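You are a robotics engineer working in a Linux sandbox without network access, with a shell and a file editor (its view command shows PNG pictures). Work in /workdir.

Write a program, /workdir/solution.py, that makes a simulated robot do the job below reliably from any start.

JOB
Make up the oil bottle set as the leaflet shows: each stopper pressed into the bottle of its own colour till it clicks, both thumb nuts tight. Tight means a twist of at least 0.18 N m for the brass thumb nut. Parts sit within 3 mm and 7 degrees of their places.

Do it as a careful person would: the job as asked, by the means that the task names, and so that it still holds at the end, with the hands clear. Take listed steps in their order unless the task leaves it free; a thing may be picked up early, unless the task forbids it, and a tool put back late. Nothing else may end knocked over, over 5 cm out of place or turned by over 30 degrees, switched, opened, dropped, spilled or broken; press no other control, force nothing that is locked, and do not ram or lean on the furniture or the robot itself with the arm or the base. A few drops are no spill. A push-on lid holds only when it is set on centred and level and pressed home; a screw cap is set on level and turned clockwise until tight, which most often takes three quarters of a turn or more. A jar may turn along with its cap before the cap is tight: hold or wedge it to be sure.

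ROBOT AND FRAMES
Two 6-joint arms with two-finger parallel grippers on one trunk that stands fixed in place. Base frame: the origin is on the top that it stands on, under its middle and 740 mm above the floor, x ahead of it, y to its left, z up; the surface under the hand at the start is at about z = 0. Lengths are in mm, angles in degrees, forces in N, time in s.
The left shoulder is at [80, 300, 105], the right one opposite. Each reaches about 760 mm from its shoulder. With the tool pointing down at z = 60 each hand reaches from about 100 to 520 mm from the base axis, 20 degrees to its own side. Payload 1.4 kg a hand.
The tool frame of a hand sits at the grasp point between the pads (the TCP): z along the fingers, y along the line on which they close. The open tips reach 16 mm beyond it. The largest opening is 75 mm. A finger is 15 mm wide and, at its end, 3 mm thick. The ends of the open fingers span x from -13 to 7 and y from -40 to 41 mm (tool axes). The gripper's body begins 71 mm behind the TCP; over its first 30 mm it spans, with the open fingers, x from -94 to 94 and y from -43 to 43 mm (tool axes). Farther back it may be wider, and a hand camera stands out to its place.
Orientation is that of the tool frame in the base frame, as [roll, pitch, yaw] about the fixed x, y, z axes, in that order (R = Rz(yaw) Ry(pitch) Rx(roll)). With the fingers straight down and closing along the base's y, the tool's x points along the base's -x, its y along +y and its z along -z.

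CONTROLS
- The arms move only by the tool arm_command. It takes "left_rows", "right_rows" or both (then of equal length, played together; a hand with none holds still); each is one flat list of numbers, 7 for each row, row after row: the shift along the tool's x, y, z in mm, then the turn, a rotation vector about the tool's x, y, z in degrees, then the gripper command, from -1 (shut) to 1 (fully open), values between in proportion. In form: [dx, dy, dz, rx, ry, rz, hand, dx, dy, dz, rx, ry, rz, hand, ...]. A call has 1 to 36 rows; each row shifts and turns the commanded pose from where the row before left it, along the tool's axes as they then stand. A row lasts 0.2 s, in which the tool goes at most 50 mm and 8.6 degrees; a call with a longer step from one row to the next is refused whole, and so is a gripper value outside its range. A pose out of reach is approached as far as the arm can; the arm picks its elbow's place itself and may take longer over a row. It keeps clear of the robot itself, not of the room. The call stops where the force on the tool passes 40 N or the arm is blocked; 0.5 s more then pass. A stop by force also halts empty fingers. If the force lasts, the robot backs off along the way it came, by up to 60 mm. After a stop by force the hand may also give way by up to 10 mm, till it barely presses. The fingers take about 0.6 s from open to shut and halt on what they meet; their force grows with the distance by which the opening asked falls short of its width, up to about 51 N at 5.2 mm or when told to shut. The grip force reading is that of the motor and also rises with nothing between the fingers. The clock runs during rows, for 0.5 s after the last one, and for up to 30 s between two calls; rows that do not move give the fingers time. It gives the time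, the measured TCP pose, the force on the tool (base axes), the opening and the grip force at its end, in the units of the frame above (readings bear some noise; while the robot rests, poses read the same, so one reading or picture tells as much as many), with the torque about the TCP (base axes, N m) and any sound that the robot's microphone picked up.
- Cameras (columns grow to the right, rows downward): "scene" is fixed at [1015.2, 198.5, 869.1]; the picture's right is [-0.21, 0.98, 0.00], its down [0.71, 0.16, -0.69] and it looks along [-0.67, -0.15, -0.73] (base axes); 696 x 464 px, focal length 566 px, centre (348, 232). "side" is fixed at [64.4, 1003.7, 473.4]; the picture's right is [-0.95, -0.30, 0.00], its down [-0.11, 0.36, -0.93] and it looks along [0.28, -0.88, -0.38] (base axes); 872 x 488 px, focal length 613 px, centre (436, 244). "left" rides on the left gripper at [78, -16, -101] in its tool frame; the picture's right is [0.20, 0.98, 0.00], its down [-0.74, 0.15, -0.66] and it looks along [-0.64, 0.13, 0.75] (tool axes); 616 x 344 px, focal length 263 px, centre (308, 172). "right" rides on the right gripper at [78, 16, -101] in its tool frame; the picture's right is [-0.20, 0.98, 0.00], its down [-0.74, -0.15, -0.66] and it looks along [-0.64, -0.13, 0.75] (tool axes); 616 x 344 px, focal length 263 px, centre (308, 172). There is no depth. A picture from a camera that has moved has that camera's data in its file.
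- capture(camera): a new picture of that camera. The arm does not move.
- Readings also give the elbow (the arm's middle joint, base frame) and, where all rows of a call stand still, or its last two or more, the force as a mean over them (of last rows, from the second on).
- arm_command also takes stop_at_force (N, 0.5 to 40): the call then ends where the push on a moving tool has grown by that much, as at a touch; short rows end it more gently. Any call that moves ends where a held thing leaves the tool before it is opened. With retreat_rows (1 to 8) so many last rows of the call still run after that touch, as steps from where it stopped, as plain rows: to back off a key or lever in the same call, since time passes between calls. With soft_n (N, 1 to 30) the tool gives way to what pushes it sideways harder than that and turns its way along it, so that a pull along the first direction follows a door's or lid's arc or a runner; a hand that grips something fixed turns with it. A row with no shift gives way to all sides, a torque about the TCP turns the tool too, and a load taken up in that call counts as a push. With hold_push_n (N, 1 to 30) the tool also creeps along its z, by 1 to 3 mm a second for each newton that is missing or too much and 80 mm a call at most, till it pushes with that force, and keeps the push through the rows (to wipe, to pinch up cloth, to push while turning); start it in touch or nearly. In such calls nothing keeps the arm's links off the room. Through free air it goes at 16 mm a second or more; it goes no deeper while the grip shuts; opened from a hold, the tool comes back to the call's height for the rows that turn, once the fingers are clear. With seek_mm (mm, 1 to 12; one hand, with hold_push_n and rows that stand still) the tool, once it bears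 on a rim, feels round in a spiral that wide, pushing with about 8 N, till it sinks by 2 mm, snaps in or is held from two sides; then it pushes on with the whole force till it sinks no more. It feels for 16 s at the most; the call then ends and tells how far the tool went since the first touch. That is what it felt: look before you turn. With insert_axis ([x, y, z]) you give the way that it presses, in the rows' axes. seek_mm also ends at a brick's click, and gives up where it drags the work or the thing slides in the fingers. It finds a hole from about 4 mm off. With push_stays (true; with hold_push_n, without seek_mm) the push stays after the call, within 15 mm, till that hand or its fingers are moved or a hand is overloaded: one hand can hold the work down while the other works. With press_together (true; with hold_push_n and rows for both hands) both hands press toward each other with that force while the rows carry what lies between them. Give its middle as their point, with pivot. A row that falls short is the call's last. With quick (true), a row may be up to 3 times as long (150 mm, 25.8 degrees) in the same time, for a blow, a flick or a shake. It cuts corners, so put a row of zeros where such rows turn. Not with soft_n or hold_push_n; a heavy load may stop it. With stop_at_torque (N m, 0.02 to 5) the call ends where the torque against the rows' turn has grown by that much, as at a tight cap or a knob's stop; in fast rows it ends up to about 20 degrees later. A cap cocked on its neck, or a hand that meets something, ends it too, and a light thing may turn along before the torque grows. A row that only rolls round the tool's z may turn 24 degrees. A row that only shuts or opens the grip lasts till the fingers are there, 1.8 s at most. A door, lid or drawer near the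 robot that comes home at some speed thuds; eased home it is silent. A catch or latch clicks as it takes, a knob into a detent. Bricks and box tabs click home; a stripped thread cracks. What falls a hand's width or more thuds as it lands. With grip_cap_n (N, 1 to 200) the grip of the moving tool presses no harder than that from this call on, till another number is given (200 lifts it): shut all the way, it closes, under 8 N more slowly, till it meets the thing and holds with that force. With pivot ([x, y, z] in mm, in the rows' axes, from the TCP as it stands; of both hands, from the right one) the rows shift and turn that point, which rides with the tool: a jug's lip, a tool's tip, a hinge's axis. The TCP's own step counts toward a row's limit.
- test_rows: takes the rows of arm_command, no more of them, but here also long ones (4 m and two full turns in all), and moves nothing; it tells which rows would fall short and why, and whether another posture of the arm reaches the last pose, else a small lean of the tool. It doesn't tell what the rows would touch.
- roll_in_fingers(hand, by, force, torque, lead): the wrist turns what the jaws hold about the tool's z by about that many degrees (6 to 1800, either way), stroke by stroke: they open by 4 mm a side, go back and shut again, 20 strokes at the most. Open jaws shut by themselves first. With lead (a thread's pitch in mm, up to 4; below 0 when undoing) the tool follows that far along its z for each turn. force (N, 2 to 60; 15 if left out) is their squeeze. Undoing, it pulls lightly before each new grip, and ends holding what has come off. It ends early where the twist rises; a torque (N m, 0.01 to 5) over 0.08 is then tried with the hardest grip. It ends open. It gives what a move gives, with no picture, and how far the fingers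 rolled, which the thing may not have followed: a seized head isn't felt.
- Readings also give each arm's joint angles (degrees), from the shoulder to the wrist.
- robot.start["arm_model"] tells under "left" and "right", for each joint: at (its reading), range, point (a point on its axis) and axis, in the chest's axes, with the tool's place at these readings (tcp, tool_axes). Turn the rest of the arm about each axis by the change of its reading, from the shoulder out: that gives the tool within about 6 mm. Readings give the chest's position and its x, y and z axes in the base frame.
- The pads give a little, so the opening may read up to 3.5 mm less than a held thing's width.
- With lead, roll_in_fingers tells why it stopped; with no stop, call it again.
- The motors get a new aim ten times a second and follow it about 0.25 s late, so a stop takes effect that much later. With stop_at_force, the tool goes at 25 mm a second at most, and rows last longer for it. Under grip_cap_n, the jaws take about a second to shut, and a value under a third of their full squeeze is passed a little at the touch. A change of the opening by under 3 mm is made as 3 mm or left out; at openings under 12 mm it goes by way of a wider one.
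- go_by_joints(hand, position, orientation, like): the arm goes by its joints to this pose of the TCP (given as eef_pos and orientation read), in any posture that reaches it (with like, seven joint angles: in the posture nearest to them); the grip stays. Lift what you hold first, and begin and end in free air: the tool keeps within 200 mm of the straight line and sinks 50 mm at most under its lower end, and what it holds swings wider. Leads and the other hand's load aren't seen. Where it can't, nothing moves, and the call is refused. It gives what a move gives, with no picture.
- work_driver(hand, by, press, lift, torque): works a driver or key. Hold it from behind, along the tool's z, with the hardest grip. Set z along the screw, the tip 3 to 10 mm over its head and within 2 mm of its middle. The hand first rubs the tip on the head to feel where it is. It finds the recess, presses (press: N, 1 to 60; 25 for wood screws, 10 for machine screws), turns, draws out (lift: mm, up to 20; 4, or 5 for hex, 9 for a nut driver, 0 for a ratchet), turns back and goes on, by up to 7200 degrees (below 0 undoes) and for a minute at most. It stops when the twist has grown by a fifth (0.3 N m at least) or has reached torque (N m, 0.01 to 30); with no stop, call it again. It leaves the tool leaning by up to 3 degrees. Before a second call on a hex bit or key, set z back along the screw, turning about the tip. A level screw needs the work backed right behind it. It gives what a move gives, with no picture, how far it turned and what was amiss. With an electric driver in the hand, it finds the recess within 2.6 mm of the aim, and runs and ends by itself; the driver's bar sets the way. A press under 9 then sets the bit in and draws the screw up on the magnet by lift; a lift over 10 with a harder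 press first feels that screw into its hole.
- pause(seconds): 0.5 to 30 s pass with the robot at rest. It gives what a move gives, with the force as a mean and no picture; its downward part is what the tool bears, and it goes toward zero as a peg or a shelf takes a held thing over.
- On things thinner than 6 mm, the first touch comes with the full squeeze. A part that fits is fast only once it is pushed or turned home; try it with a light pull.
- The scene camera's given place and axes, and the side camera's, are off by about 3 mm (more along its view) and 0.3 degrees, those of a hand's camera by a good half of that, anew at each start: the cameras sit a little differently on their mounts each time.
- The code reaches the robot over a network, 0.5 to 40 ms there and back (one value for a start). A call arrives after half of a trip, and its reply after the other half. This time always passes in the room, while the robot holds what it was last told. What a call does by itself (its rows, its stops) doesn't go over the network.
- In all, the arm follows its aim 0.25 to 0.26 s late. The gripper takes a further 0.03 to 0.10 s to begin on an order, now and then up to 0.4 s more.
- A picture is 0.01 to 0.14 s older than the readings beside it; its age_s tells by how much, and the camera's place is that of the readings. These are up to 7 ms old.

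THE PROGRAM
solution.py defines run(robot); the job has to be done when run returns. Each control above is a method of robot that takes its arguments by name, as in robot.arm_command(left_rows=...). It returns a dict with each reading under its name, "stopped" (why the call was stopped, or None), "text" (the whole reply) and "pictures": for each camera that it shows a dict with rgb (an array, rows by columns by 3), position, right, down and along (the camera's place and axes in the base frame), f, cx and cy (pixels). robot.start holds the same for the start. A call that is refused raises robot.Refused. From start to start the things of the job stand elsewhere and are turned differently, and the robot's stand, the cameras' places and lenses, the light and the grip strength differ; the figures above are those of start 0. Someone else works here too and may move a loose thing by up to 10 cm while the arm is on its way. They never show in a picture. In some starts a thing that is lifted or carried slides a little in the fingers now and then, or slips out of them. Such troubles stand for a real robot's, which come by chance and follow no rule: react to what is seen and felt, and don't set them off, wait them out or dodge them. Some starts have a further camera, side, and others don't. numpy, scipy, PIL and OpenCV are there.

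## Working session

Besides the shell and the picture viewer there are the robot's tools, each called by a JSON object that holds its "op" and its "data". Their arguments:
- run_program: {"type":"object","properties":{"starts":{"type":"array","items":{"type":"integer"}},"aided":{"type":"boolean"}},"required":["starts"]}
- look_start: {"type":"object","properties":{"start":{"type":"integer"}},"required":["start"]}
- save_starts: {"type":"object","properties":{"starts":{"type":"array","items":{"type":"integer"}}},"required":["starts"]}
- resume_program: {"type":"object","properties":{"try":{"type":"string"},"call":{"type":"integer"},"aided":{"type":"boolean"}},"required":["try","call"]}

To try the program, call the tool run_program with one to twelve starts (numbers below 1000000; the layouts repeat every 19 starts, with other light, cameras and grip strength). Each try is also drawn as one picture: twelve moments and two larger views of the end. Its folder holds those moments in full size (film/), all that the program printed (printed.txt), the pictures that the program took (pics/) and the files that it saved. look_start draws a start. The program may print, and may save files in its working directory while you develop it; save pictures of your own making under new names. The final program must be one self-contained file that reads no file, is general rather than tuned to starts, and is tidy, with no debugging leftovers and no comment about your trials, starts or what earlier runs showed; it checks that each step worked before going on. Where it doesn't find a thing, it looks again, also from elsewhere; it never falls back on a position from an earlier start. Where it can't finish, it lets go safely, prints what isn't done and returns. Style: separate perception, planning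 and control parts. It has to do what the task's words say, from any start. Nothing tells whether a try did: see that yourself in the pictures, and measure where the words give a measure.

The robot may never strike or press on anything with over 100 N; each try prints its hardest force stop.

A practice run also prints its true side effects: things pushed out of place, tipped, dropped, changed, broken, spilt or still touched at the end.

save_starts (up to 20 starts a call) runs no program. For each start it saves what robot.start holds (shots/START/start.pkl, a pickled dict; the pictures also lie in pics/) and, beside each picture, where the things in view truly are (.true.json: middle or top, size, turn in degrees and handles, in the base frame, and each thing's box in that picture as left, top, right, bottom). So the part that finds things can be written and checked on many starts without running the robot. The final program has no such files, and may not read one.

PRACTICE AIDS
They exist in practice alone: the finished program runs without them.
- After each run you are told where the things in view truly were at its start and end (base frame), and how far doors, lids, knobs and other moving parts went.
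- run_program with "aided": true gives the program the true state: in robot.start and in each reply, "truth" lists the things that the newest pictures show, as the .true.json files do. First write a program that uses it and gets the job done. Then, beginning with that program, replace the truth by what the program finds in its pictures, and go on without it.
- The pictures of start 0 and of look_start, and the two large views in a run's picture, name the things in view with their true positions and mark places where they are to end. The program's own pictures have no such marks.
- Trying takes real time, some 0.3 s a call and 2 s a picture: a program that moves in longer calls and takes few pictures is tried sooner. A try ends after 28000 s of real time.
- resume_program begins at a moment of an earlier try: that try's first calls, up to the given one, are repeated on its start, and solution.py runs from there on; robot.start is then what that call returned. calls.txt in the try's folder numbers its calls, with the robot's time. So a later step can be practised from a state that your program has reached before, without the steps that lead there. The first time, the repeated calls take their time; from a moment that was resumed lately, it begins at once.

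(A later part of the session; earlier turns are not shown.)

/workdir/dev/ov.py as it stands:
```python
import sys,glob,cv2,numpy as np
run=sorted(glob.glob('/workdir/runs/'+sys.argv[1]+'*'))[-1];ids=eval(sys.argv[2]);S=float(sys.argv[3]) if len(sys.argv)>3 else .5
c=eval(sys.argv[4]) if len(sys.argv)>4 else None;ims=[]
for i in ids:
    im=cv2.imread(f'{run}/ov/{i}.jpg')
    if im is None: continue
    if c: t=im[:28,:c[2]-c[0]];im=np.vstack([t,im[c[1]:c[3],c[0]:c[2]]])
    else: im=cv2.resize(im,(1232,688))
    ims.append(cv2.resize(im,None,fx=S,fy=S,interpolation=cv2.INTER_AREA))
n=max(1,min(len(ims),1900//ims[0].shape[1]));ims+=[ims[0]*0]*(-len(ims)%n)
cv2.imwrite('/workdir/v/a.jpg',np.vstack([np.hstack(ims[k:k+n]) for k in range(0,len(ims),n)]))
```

```bash
cd /workdir; grep -v search runs/050_start1027/say.txt | sed -n '/white bottle/,$p' | cut -c1-220 | head -110
```

```text
919 #327 p155 == white bottle right 4.2 to caddy [-29.5 -30.0 9.0] hold [-11.8 -28.4 -43.9 -1.3 1.3 115.2]
928 #334 p158   off [0.5 0.4 0.2] sunk 0.0
930 #335 p158 gripped white bottle opening 24.1
956 #347 p166    miss [-0.7 -0.4 1.6 0.6 -0.8 80.6] F [0.0 0.5 -2.3]
963 #351 p168    miss [-0.1 0.1 0.1 -1.2 -0.2 57.7] F [0.1 -1.5 -2.7]
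968 #354 p170    miss [0.0 -0.2 0.4 1.4 0.6 45.1] F [0.9 0.7 -3.1]
968 #354 p170   gate 54 0 height 45.1
975 #358 p172    miss [-0.2 -0.2 0.5 0.6 -0.1 25.6] F [1.4 0.5 -1.3]
975 #358 p172   gate 34 0 height 25.6
984 #363 p176    miss [-2.0 -2.6 -0.7 7.9 -9.4 20.7] F [-2.1 -1.8 8.7]
984 #363 p176   down 20.6
984 #363 p176 SETBACK the white bottle doesn't come to rest in its place
1013 #376 p186    miss [-0.3 -0.4 0.1 -0.1 -1.8 45.5] F [0.0 -2.1 -1.9]
1020 #380 p189    miss [-2.8 -3.7 -0.1 14.0 -12.9 25.6] F [0.1 -0.5 5.8]
1020 #380 p189   down 25.4
1020 #380 p189 SETBACK the white bottle doesn't come to rest in its place
1047 #393 p199    miss [-0.5 -0.3 0.5 1.0 -2.8 44.0] F [-0.4 0.2 -2.0]
1055 #397 p202    miss [-3.6 -1.0 -0.0 8.1 -11.3 23.5] F [0.0 0.1 6.5]
1055 #397 p202   down 23.4
1055 #397 p202 SETBACK the white bottle doesn't come to rest in its place
1073 #409 p212    miss [-0.1 -0.5 0.1 2.4 -0.6 42.9] F [2.7 1.6 -0.6]
1080 #413 p215    miss [-3.8 -0.9 0.1 8.4 -13.4 22.0] F [-0.4 0.7 4.8]
1080 #413 p215   down 21.8
1080 #413 p215 SETBACK the white bottle doesn't come to rest in its place
1100 #425 p225    miss [-0.4 -0.6 0.0 3.9 -2.2 46.2] F [0.2 0.0 -1.7]
1107 #429 p228    miss [-2.9 -1.0 -0.1 8.3 -9.5 20.4] F [-0.1 -0.7 5.2]
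1107 #429 p228   down 20.3
1107 #429 p228 SETBACK the white bottle doesn't come to rest in its place
1125 #441 p238    miss [-0.3 -0.6 -0.1 2.8 -1.4 43.5] F [0.8 1.4 -1.9]
1132 #445 p241    miss [-2.5 -0.2 -0.1 4.0 -7.8 17.7] F [-0.4 -0.4 3.7]
1132 #445 p241   down 17.6
1132 #445 p241 SETBACK the white bottle doesn't come to rest in its place
1152 #457 p251    miss [-0.5 -0.6 0.3 3.0 -2.2 45.7] F [-0.4 0.9 -1.6]
1158 #461 p254    miss [-2.5 -0.8 -0.2 6.9 -9.4 15.3] F [1.8 2.1 4.7]
1158 #461 p254   down 15.2
1158 #461 p254 SETBACK the white bottle doesn't come to rest in its place
1185 #473 p262    miss [-0.9 -0.2 -0.1 0.9 -3.1 47.7] F [-1.7 0.2 -1.9]
1193 #477 p265    miss [-2.3 -1.5 0.0 6.2 -11.4 12.3] F [-0.3 0.0 0.7]
1193 #477 p265   down 12.2
1193 #477 p265 SETBACK the white bottle doesn't come to rest in its place
1210 #486 p272    miss [-0.8 -0.3 -0.1 1.5 -4.3 45.2] F [1.5 0.4 -2.3]
1218 #490 p275    miss [-1.7 -1.2 0.1 6.2 -7.8 8.8] F [1.1 0.4 2.2]
1218 #490 p275   down 8.8
1218 #490 p275 SETBACK the white bottle doesn't come to rest in its place
1233 #499 p282    miss [-0.6 -0.6 0.1 3.4 -3.2 46.8] F [-0.5 -0.3 -2.1]
1241 #503 p285    miss [-1.5 -0.8 0.1 3.9 -6.6 7.2] F [1.5 0.5 2.4]
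1241 #503 p285   down 7.1
1241 #503 p285 SETBACK the white bottle doesn't come to rest in its place
1255 #512 p292    miss [-0.8 -0.5 0.0 2.7 -3.8 46.7] F [-2.4 -0.4 -3.2]
1263 #516 p295    miss [-1.5 -0.9 0.0 3.3 -6.6 6.1] F [0.8 0.2 0.8]
1263 #516 p295   down 6.1
1277 #527 p298 END
```

```bash
cd /workdir; for r in 050_start1025 050_start1026 050_start1030; do echo == $r; grep -v search runs/$r/say.txt | grep -B9 -A7 SETBACK | cut -c1-200; done
```

```text
== 050_start1025
1005 #414 p197   off [-0.4 -1.9 1.6] sunk 0.2
1007 #415 p197 gripped collar opening 37.4
1042 #427 p203    miss [0.3 0.3 -0.4 0.5 0.4 58.2] F [-0.6 0.4 -1.0]
1050 #431 p205    miss [-0.2 0.1 0.1 -0.7 -0.4 39.2] F [0.6 -0.2 1.4]
1055 #434 p207    miss [-0.1 0.1 0.1 -0.2 -0.8 27.2] F [0.1 1.3 0.1]
1055 #434 p207   gate 36.5 0 height 27.2
1059 #437 p209    miss [0.2 -0.1 -0.0 0.8 -0.2 3.4] F [-0.1 0.6 -0.1]
1059 #437 p209   down -2.6
1075 #446 p212 == black stopper right 11.0 to black bottle [0.0 0.0 128.0] hold [0.0 -66.0 0.0 -5.9 0.0 9.5]
1081 #449 p213 SETBACK that is out of the right arm's reach
1108 #463 p220 == black stopper right 14.0 to black bottle [0.0 0.0 128.0] hold [75.5 9.9 -148.2 -4.1 -1.1 12.3]
1131 #482 p231   off [2.1 -0.6 2.9] sunk 4.0
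1133 #483 p231 gripped black stopper opening 25.7
1162 #494 p237    miss [-0.3 -0.0 -0.1 -1.5 -3.3 39.7] F [1.2 0.3 -0.2]
1169 #498 p239    miss [0.2 0.1 0.1 0.8 0.6 17.6] F [-0.5 0.3 -1.0]
1174 #501 p241    miss [-0.0 -0.0 -0.1 0.2 -0.4 6.6] F [0.0 -0.3 -0.8]
1174 #501 p241   gate 16 0 height 6.6
== 050_start1026
1336 #569 p258 == green stopper left 6.7 to green bottle [0.0 0.0 128.0] hold [6.3 -47.7 14.1 -5.0 -1.3 11.3]
1345 #577 p261   off [0.6 -0.2 0.5] sunk 0.0
1346 #578 p261 gripped green stopper opening 25.5
1373 #589 p267    miss [-0.2 0.2 0.4 0.2 1.3 40.2] F [0.0 0.2 0.3]
1379 #593 p269    miss [0.4 0.3 -0.1 0.4 0.2 18.2] F [-0.5 -0.3 -0.7]
1384 #594 p269   gate 16 0 height 14.9
1389 #598 p271    miss [0.3 -0.1 -0.1 -0.1 0.2 19.3] F [0.5 -0.7 0.0]
1395 #599 p271   gate 16 1 height 14.4
1401 #603 p273    miss [-5.7 19.3 -0.4 -1.3 -0.6 21.2] F [-1.1 1.8 0.0]
1401 #603 p273 SETBACK the green stopper has turned in the fingers
1440 #618 p283    miss [0.2 -0.2 -0.5 -3.4 -3.6 39.3] F [-1.5 0.8 -0.9]
1447 #622 p285    miss [-0.7 2.1 0.2 -0.4 0.4 17.3] F [-0.3 -0.2 -0.4]
1452 #625 p287    miss [0.4 -0.5 0.3 -0.2 0.6 8.8] F [0.6 -0.3 1.0]
1452 #625 p287   gate 16 0 height 8.8
1458 #628 p289    miss [0.8 -0.7 0.2 1.8 0.6 3.3] F [-0.8 1.2 1.5]
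1458 #628 p289   down 3.3
1464 #629 p289 heard: snap
1464 #629 p289   pressed 11 True [316.3 -95.7 150.0] [-0.7 0.5 -0.2]
1480 #640 p294 == blue stopper left 12.5 to blue bottle [0.0 0.0 128.0] hold [-83.3 11.0 144.3 -4.5 1.2 11.9]
1489 #648 p299 SETBACK the blue stopper isn't where it was
1519 #662 p306 == blue stopper left 17.2 to blue bottle [0.0 0.0 128.0] hold [-83.3 11.0 144.3 -4.5 1.2 11.9]
1534 #672 p309   off [0.3 -1.5 3.9] sunk 4.5
1535 #673 p309 gripped blue stopper opening 25.2
1565 #684 p315    miss [0.3 1.0 0.3 -0.8 2.5 39.1] F [0.3 0.0 0.3]
1572 #688 p317    miss [-0.3 0.1 0.1 0.7 0.1 19.5] F [-0.4 -0.4 1.6]
1581 #693 p321    miss [-0.2 0.2 -0.0 0.1 0.3 6.2] F [-1.1 0.2 0.4]
1581 #693 p321   gate 16 0 height 6.2
== 050_start1030
56 #15 p6 verify white bottle [502.0 -294.6 64.0]
63 #18 p7 verify nut [264.4 519.4 8.0]
265 #21 p8 stand [270.0 40.0 -0.0] 90.0
284 #24 p9 == caddy right 1.1 to None [270.0 40.0 -0.0] hold [0.0 -15.0 0.0 -25.5 -62.5 35.7]
294 #32 p12   off [0.4 0.2 0.5] sunk 0.0
296 #33 p12 gripped caddy opening 10.7
314 #37 p14    miss [-1.4 0.1 -0.6 -1.4 -4.3 45.6] F [-1.4 -1.2 -5.4]
320 #39 p15    miss [-1.8 -0.4 -0.1 0.6 -6.0 7.1] F [4.0 3.8 -0.5]
320 #39 p15   down 7.0
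320 #39 p15 SETBACK the caddy doesn't come to rest in its place
341 #46 p20    miss [-2.0 3.1 0.5 -5.8 -6.5 32.3] F [0.1 1.3 -4.8]
346 #48 p21    miss [-0.4 0.2 0.1 -0.3 -4.3 1.4] F [0.0 0.3 -2.2]
346 #48 p21   down 1.4
418 #52 p22 stand [290.0 40.0 -0.0] 90.0
439 #55 p23 == caddy left 1.1 to None [290.0 40.0 -0.0] hold [0.0 -20.0 0.0 -25.6 -62.5 35.5]
448 #62 p26   off [-1.0 -0.2 0.9] sunk 0.0
450 #63 p26 gripped caddy opening 10.7
```

```bash
cd /workdir; python dev/ov.py 050_start1027 "[166,172,173,174,175,176,186,187,189,295,296,298]" 0.5; cat runs/050_start1027/printed.txt | head -3;  grep -v search runs/050_start1027/say.txt | grep -B12 -A12 "left the tool" | cut -c1-200 | head -50
```

```text
Setback: the right arm was stopped in row 13 (right hand): the held thing left the tool; the commanded pose is now the measured one
Setback: the white bottle doesn't come to rest in its place
Setback: the white bottle doesn't come to rest in its place
47 #15 p6 verify collar [456.1 -384.2 5.5]
51 #17 p7 verify collar [179.8 -414.6 5.5]
238 #19 p8 stand [290.0 -20.0 -0.0] 90.0
256 #21 p9 == green bottle right 9.4 to None [450.0 -260.0 0.0] hold [-10.5 -18.1 -59.4 -0.8 1.4 115.5]
266 #28 p12   off [-0.1 -0.2 1.1] sunk 0.0
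267 #29 p12 gripped green bottle opening 23.9
277 #33 p14    miss [0.2 0.3 -0.1 1.4 2.2 44.8] F [-4.3 0.7 -5.2]
282 #35 p15    miss [0.0 0.3 -0.3 -1.5 0.8 0.3] F [1.1 -1.4 0.2]
282 #35 p15   down 0.3
294 #42 p17 == caddy right 1.1 to None [290.0 -20.0 -0.0] hold [31.3 -0.0 177.3 25.6 62.5 35.5]
303 #49 p20   off [-0.2 -0.0 0.7] sunk 0.0
305 #50 p20 gripped caddy opening 10.8
313 #53 p21 stopped in row 13 (right hand): the held thing left the tool; the commanded pose is now the measured one
314 #54 p21 SETBACK the right arm was stopped in row 13 (right hand): the held thing left the tool; the commanded pose is now the measured one
395 #63 p25 stand [210.0 -40.0 -0.0] 170.0
417 #66 p26 == caddy left 1.3 to None [210.0 -40.0 -0.0] hold [31.3 -0.0 177.3 25.6 62.5 35.5]
427 #74 p29   off [-1.7 -0.2 -1.3] sunk 0.0
429 #75 p29 gripped caddy opening 10.8
438 #79 p31    miss [0.9 -1.1 0.8 3.6 5.3 35.7] F [0.3 -2.3 -3.8]
443 #81 p32    miss [1.5 -0.2 -0.1 2.9 7.3 0.7] F [0.9 0.9 -1.8]
443 #81 p32   down 0.6
461 #89 p34 == pale divider left 7.9 to caddy [0.0 0.0 9.0] hold [0.0 0.0 0.0 -37.0 0.0 56.0]
472 #98 p38   off [-0.6 0.1 -0.1] sunk 0.0
473 #99 p38 gripped pale divider opening 5.2
504 #110 p44    miss [-0.7 0.0 -0.3 -3.8 -4.4 61.4] F [0.1 -0.4 0.9]
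513 #116 p48    miss [-0.0 0.6 0.2 -0.6 0.7 37.8] F [-0.4 1.3 -0.5]
```

View /workdir/v/a.jpg

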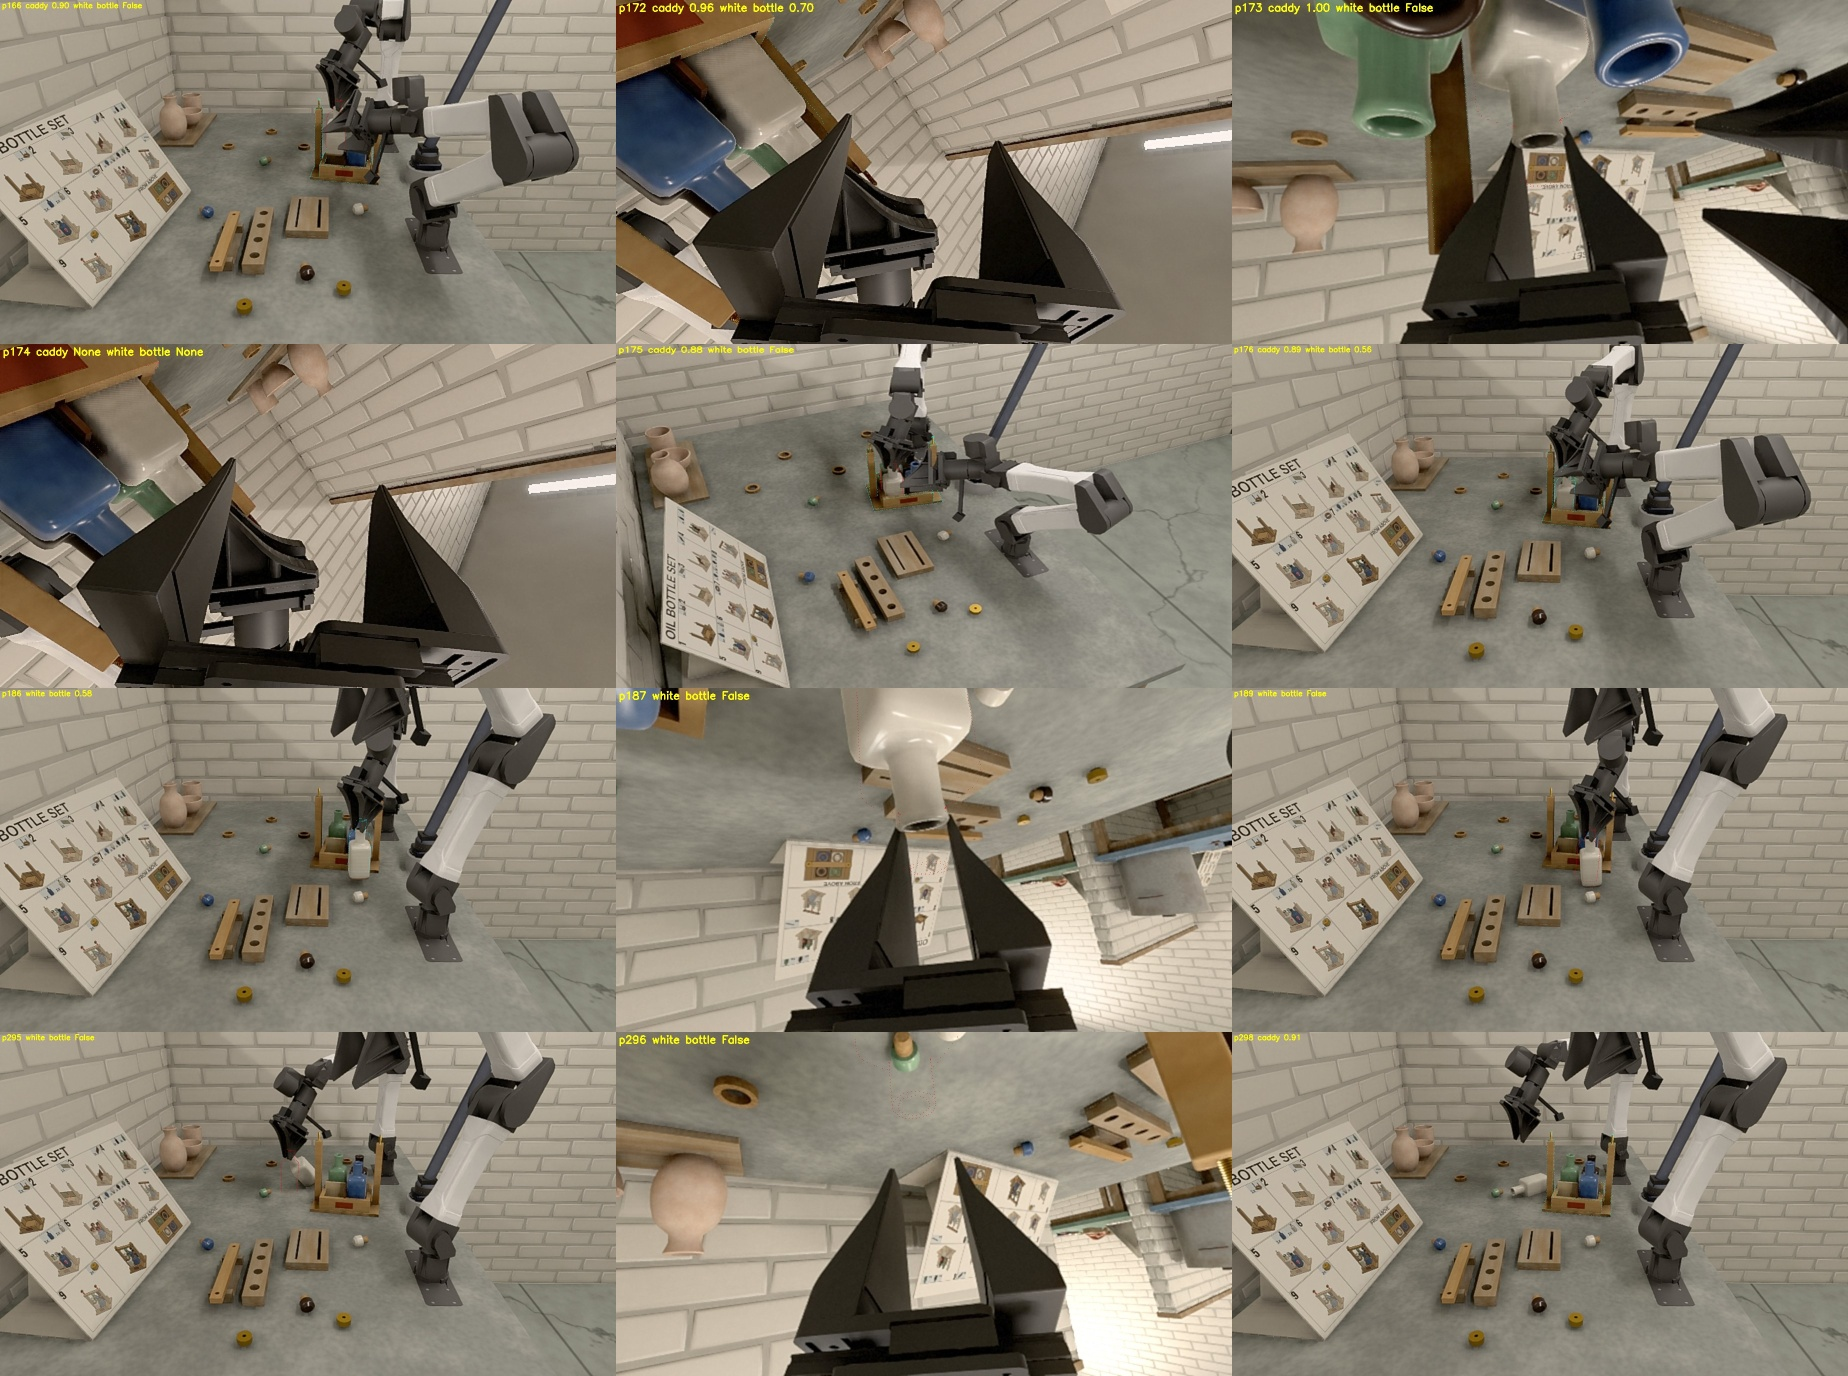

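```bash
cd /workdir; python dev/ov.py 050_start1027 "[158,159,160,161,162,163,164,165,167,168,169,171]" 0.5; cat /tmp/t17.py
```

```text
import sys;sys.path.insert(0,'/workdir/dev')
from rp import *
import inspect,textwrap
run,step,last=sys.argv[1],sys.argv[2],int(sys.argv[3])
k=restore(run,step);w=k.world;lib.say=lambda *a:None
src=open('/workdir/src/f_world.py').read();i=src.index('    def follow(');j=src.index('    def steady(')
code=textwrap.dedent(src[i:j]).replace("        if any(fits) and","        if isinstance(thing.parent,Arm) and 'stopper' in thing.name: print('p%d'%self.pictures_taken,nudge,None if change is None else round(rotvec(change[:3,:3])@thing.pose[1,:3]/RAD),[f and (round(f.matched,2),round(f.surprise)) for f in fits],weights.round(2),'cost %.2f worth %.3f'%(cost,worth),'tilt %.0f'%(np.arccos(thing.where()[2,2])/RAD))\n        if any(fits) and")
exec(code,lib.__dict__);World.follow=lib.follow
_p=World.photograph
def ph(s,n):
    if s.pictures_taken>=last: raise SystemExit
    return _p(s,n)
World.photograph=ph
k.attempt(k.complete,k.seats[int(step)])
```

View /workdir/v/a.jpg

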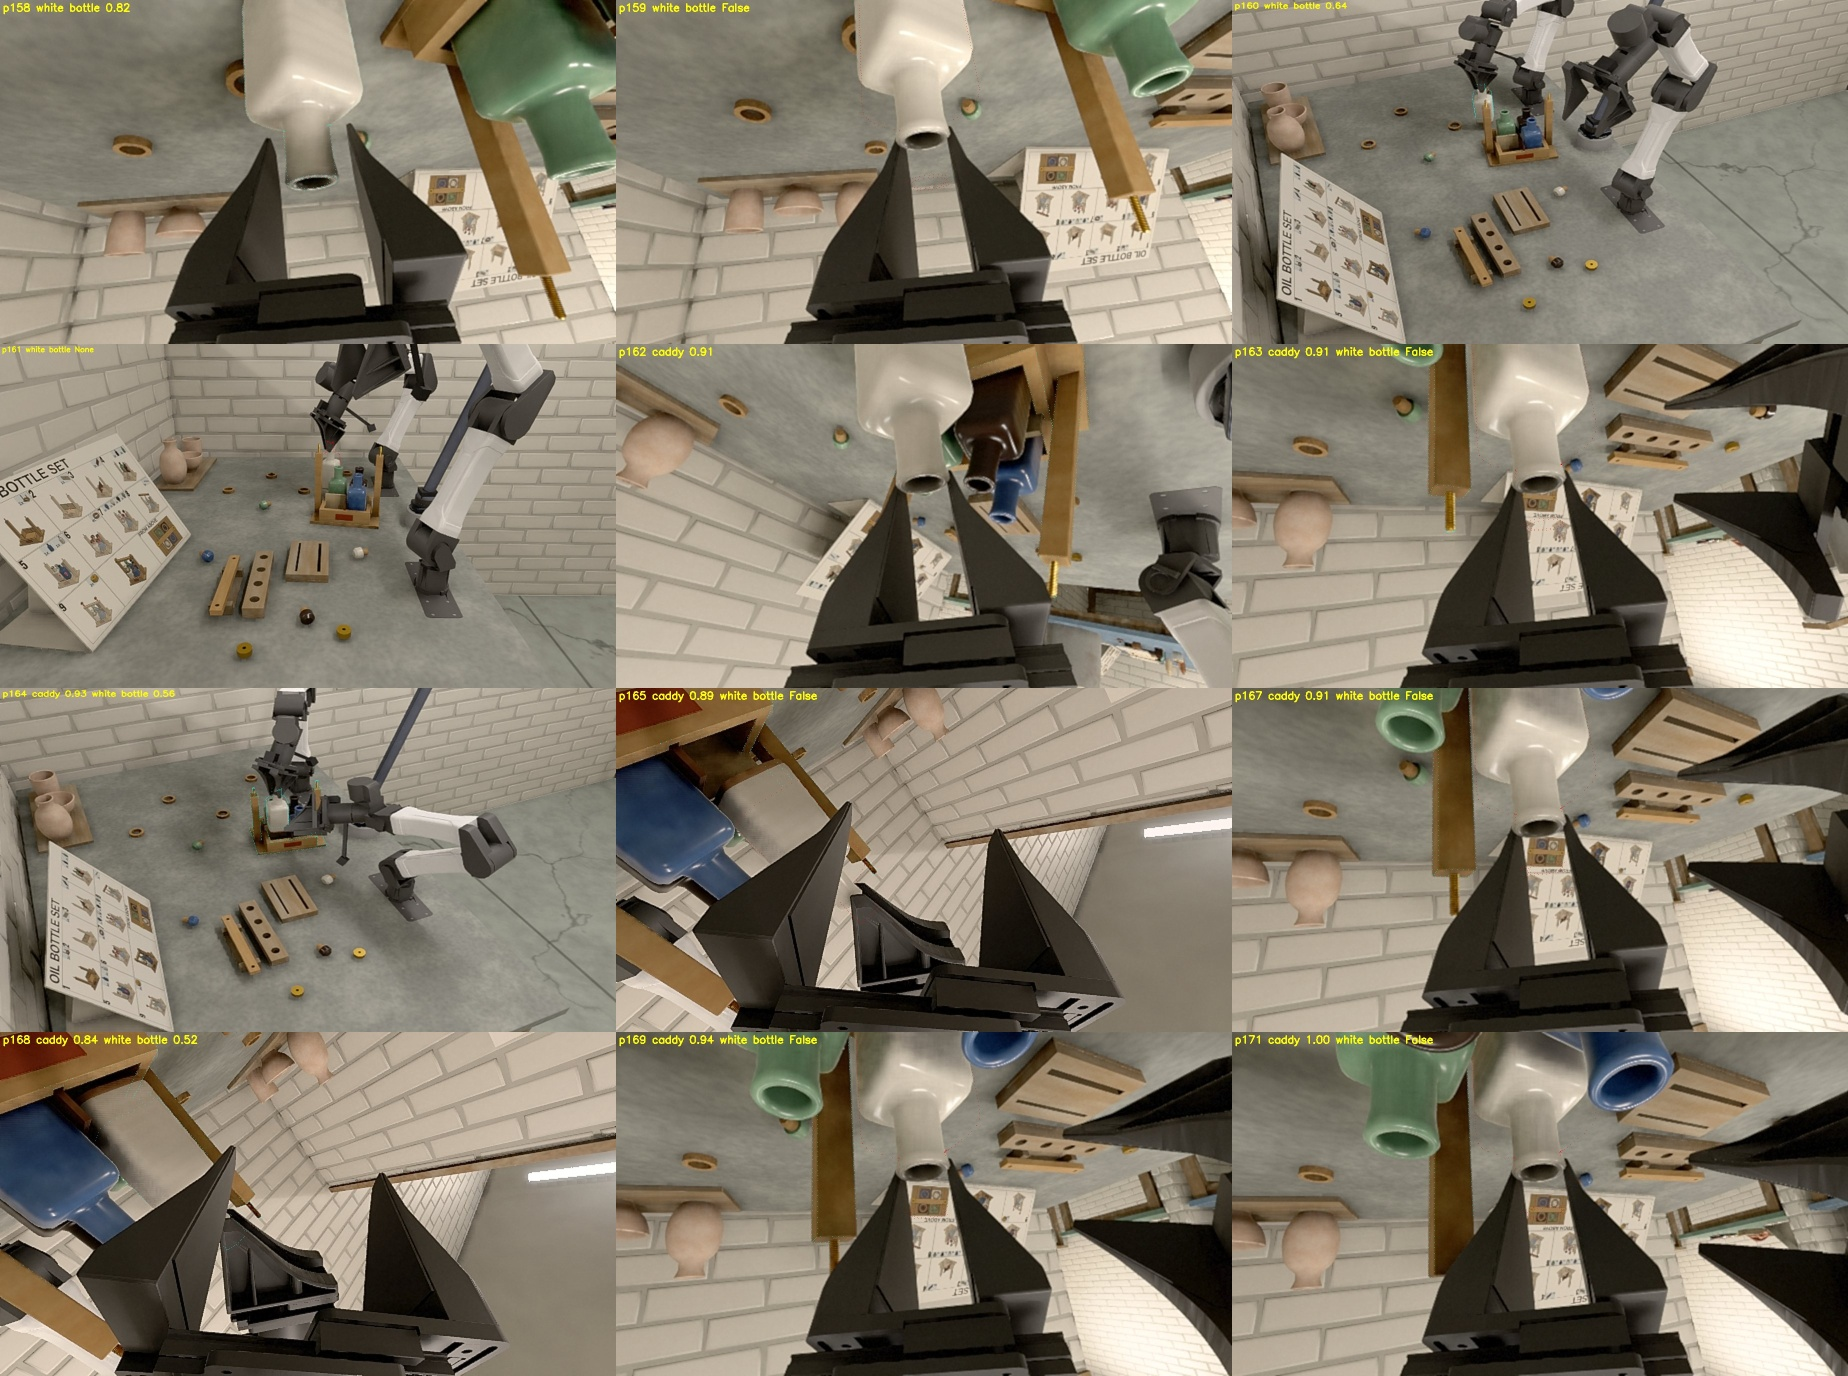

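```bash
cd /workdir && ls src dev && wc -l src/*.py && cat /tmp/t17.py
```

```text
dev:
__pycache__
an1.py
base0.py
boxpose.py
bp2.pkl
bp4.pkl
bp5.pkl
build.py
by1.py
cams.pkl
cfg.py
col.pkl
col1.py
crop.py
cuts.py
dbg.py
det1.py
dump.py
dv.py
e1.py
e2.py
e3.py
e4.py
ed.py
err1.py
err2.py
ev_old.py
exp.py
fit1.py
fit2.py
fl.py
fl2.py
fs1.py
fs2.py
fs3.py
fz1.py
fz2.py
g1.py
g2.py
g3.py
h1.py
kin0.py
lay.pkl
lay.py
lb1.py
lg1.py
lg2.py
lib.py
lt.py
m.py
mishap.py
mock.py
mont.py
mv.py
nb.py
notes.pkl
ortho.py
ov.py
par.json
pd1.py
pj.py
pl.py
plot.py
pr1.py
pr2.py
pr3.py
pr4.py
pr5.py
pr6.py
pr7.py
pr8.py
px.py
px2.py
px3.py
q1.py
q2.py
q3.py
q4.py
r69.py
rec.py
rp.py
sc.pkl
sc1.py
sc2.py
sc3.py
sh.py
sh2.py
shapes1.py
shapes2.py
sim.py
sm.py
sv.py
sw1.py
t1.py
t2.py
t3.py
t4.py
t5.py
t6.py
t7.py
t8.py
th.py
tmp_paint.py
tr.py
w1.py
why.py
z2.py
z3.py
z4.py
zo.py

src:
a_head.py
b_shapes.py
c_arm.py
d_belief.py
e_vision.py
f_world.py
g_plan.py
g_quest.py
h_control.py
j_job.py
k_flow.py
   109 src/a_head.py
   355 src/b_shapes.py
   151 src/c_arm.py
   194 src/d_belief.py
   346 src/e_vision.py
   585 src/f_world.py
   213 src/g_plan.py
   528 src/g_quest.py
   139 src/h_control.py
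   403 src/j_job.py
   291 src/k_flow.py
  3314 total
import sys;sys.path.insert(0,'/workdir/dev')
from rp import *
import inspect,textwrap
run,step,last=sys.argv[1],sys.argv[2],int(sys.argv[3])
k=restore(run,step);w=k.world;lib.say=lambda *a:None
src=open('/workdir/src/f_world.py').read();i=src.index('    def follow(');j=src.index('    def steady(')
code=textwrap.dedent(src[i:j]).replace("        if any(fits) and","        if isinstance(thing.parent,Arm) and 'stopper' in thing.name: print('p%d'%self.pictures_taken,nudge,None if change is None else round(rotvec(change[:3,:3])@thing.pose[1,:3]/RAD),[f and (round(f.matched,2),round(f.surprise)) for f in fits],weights.round(2),'cost %.2f worth %.3f'%(cost,worth),'tilt %.0f'%(np.arccos(thing.where()[2,2])/RAD))\n        if any(fits) and")
exec(code,lib.__dict__);World.follow=lib.follow
_p=World.photograph
def ph(s,n):
    if s.pictures_taken>=last: raise SystemExit
    return _p(s,n)
World.photograph=ph
k.attempt(k.complete,k.seats[int(step)])
```

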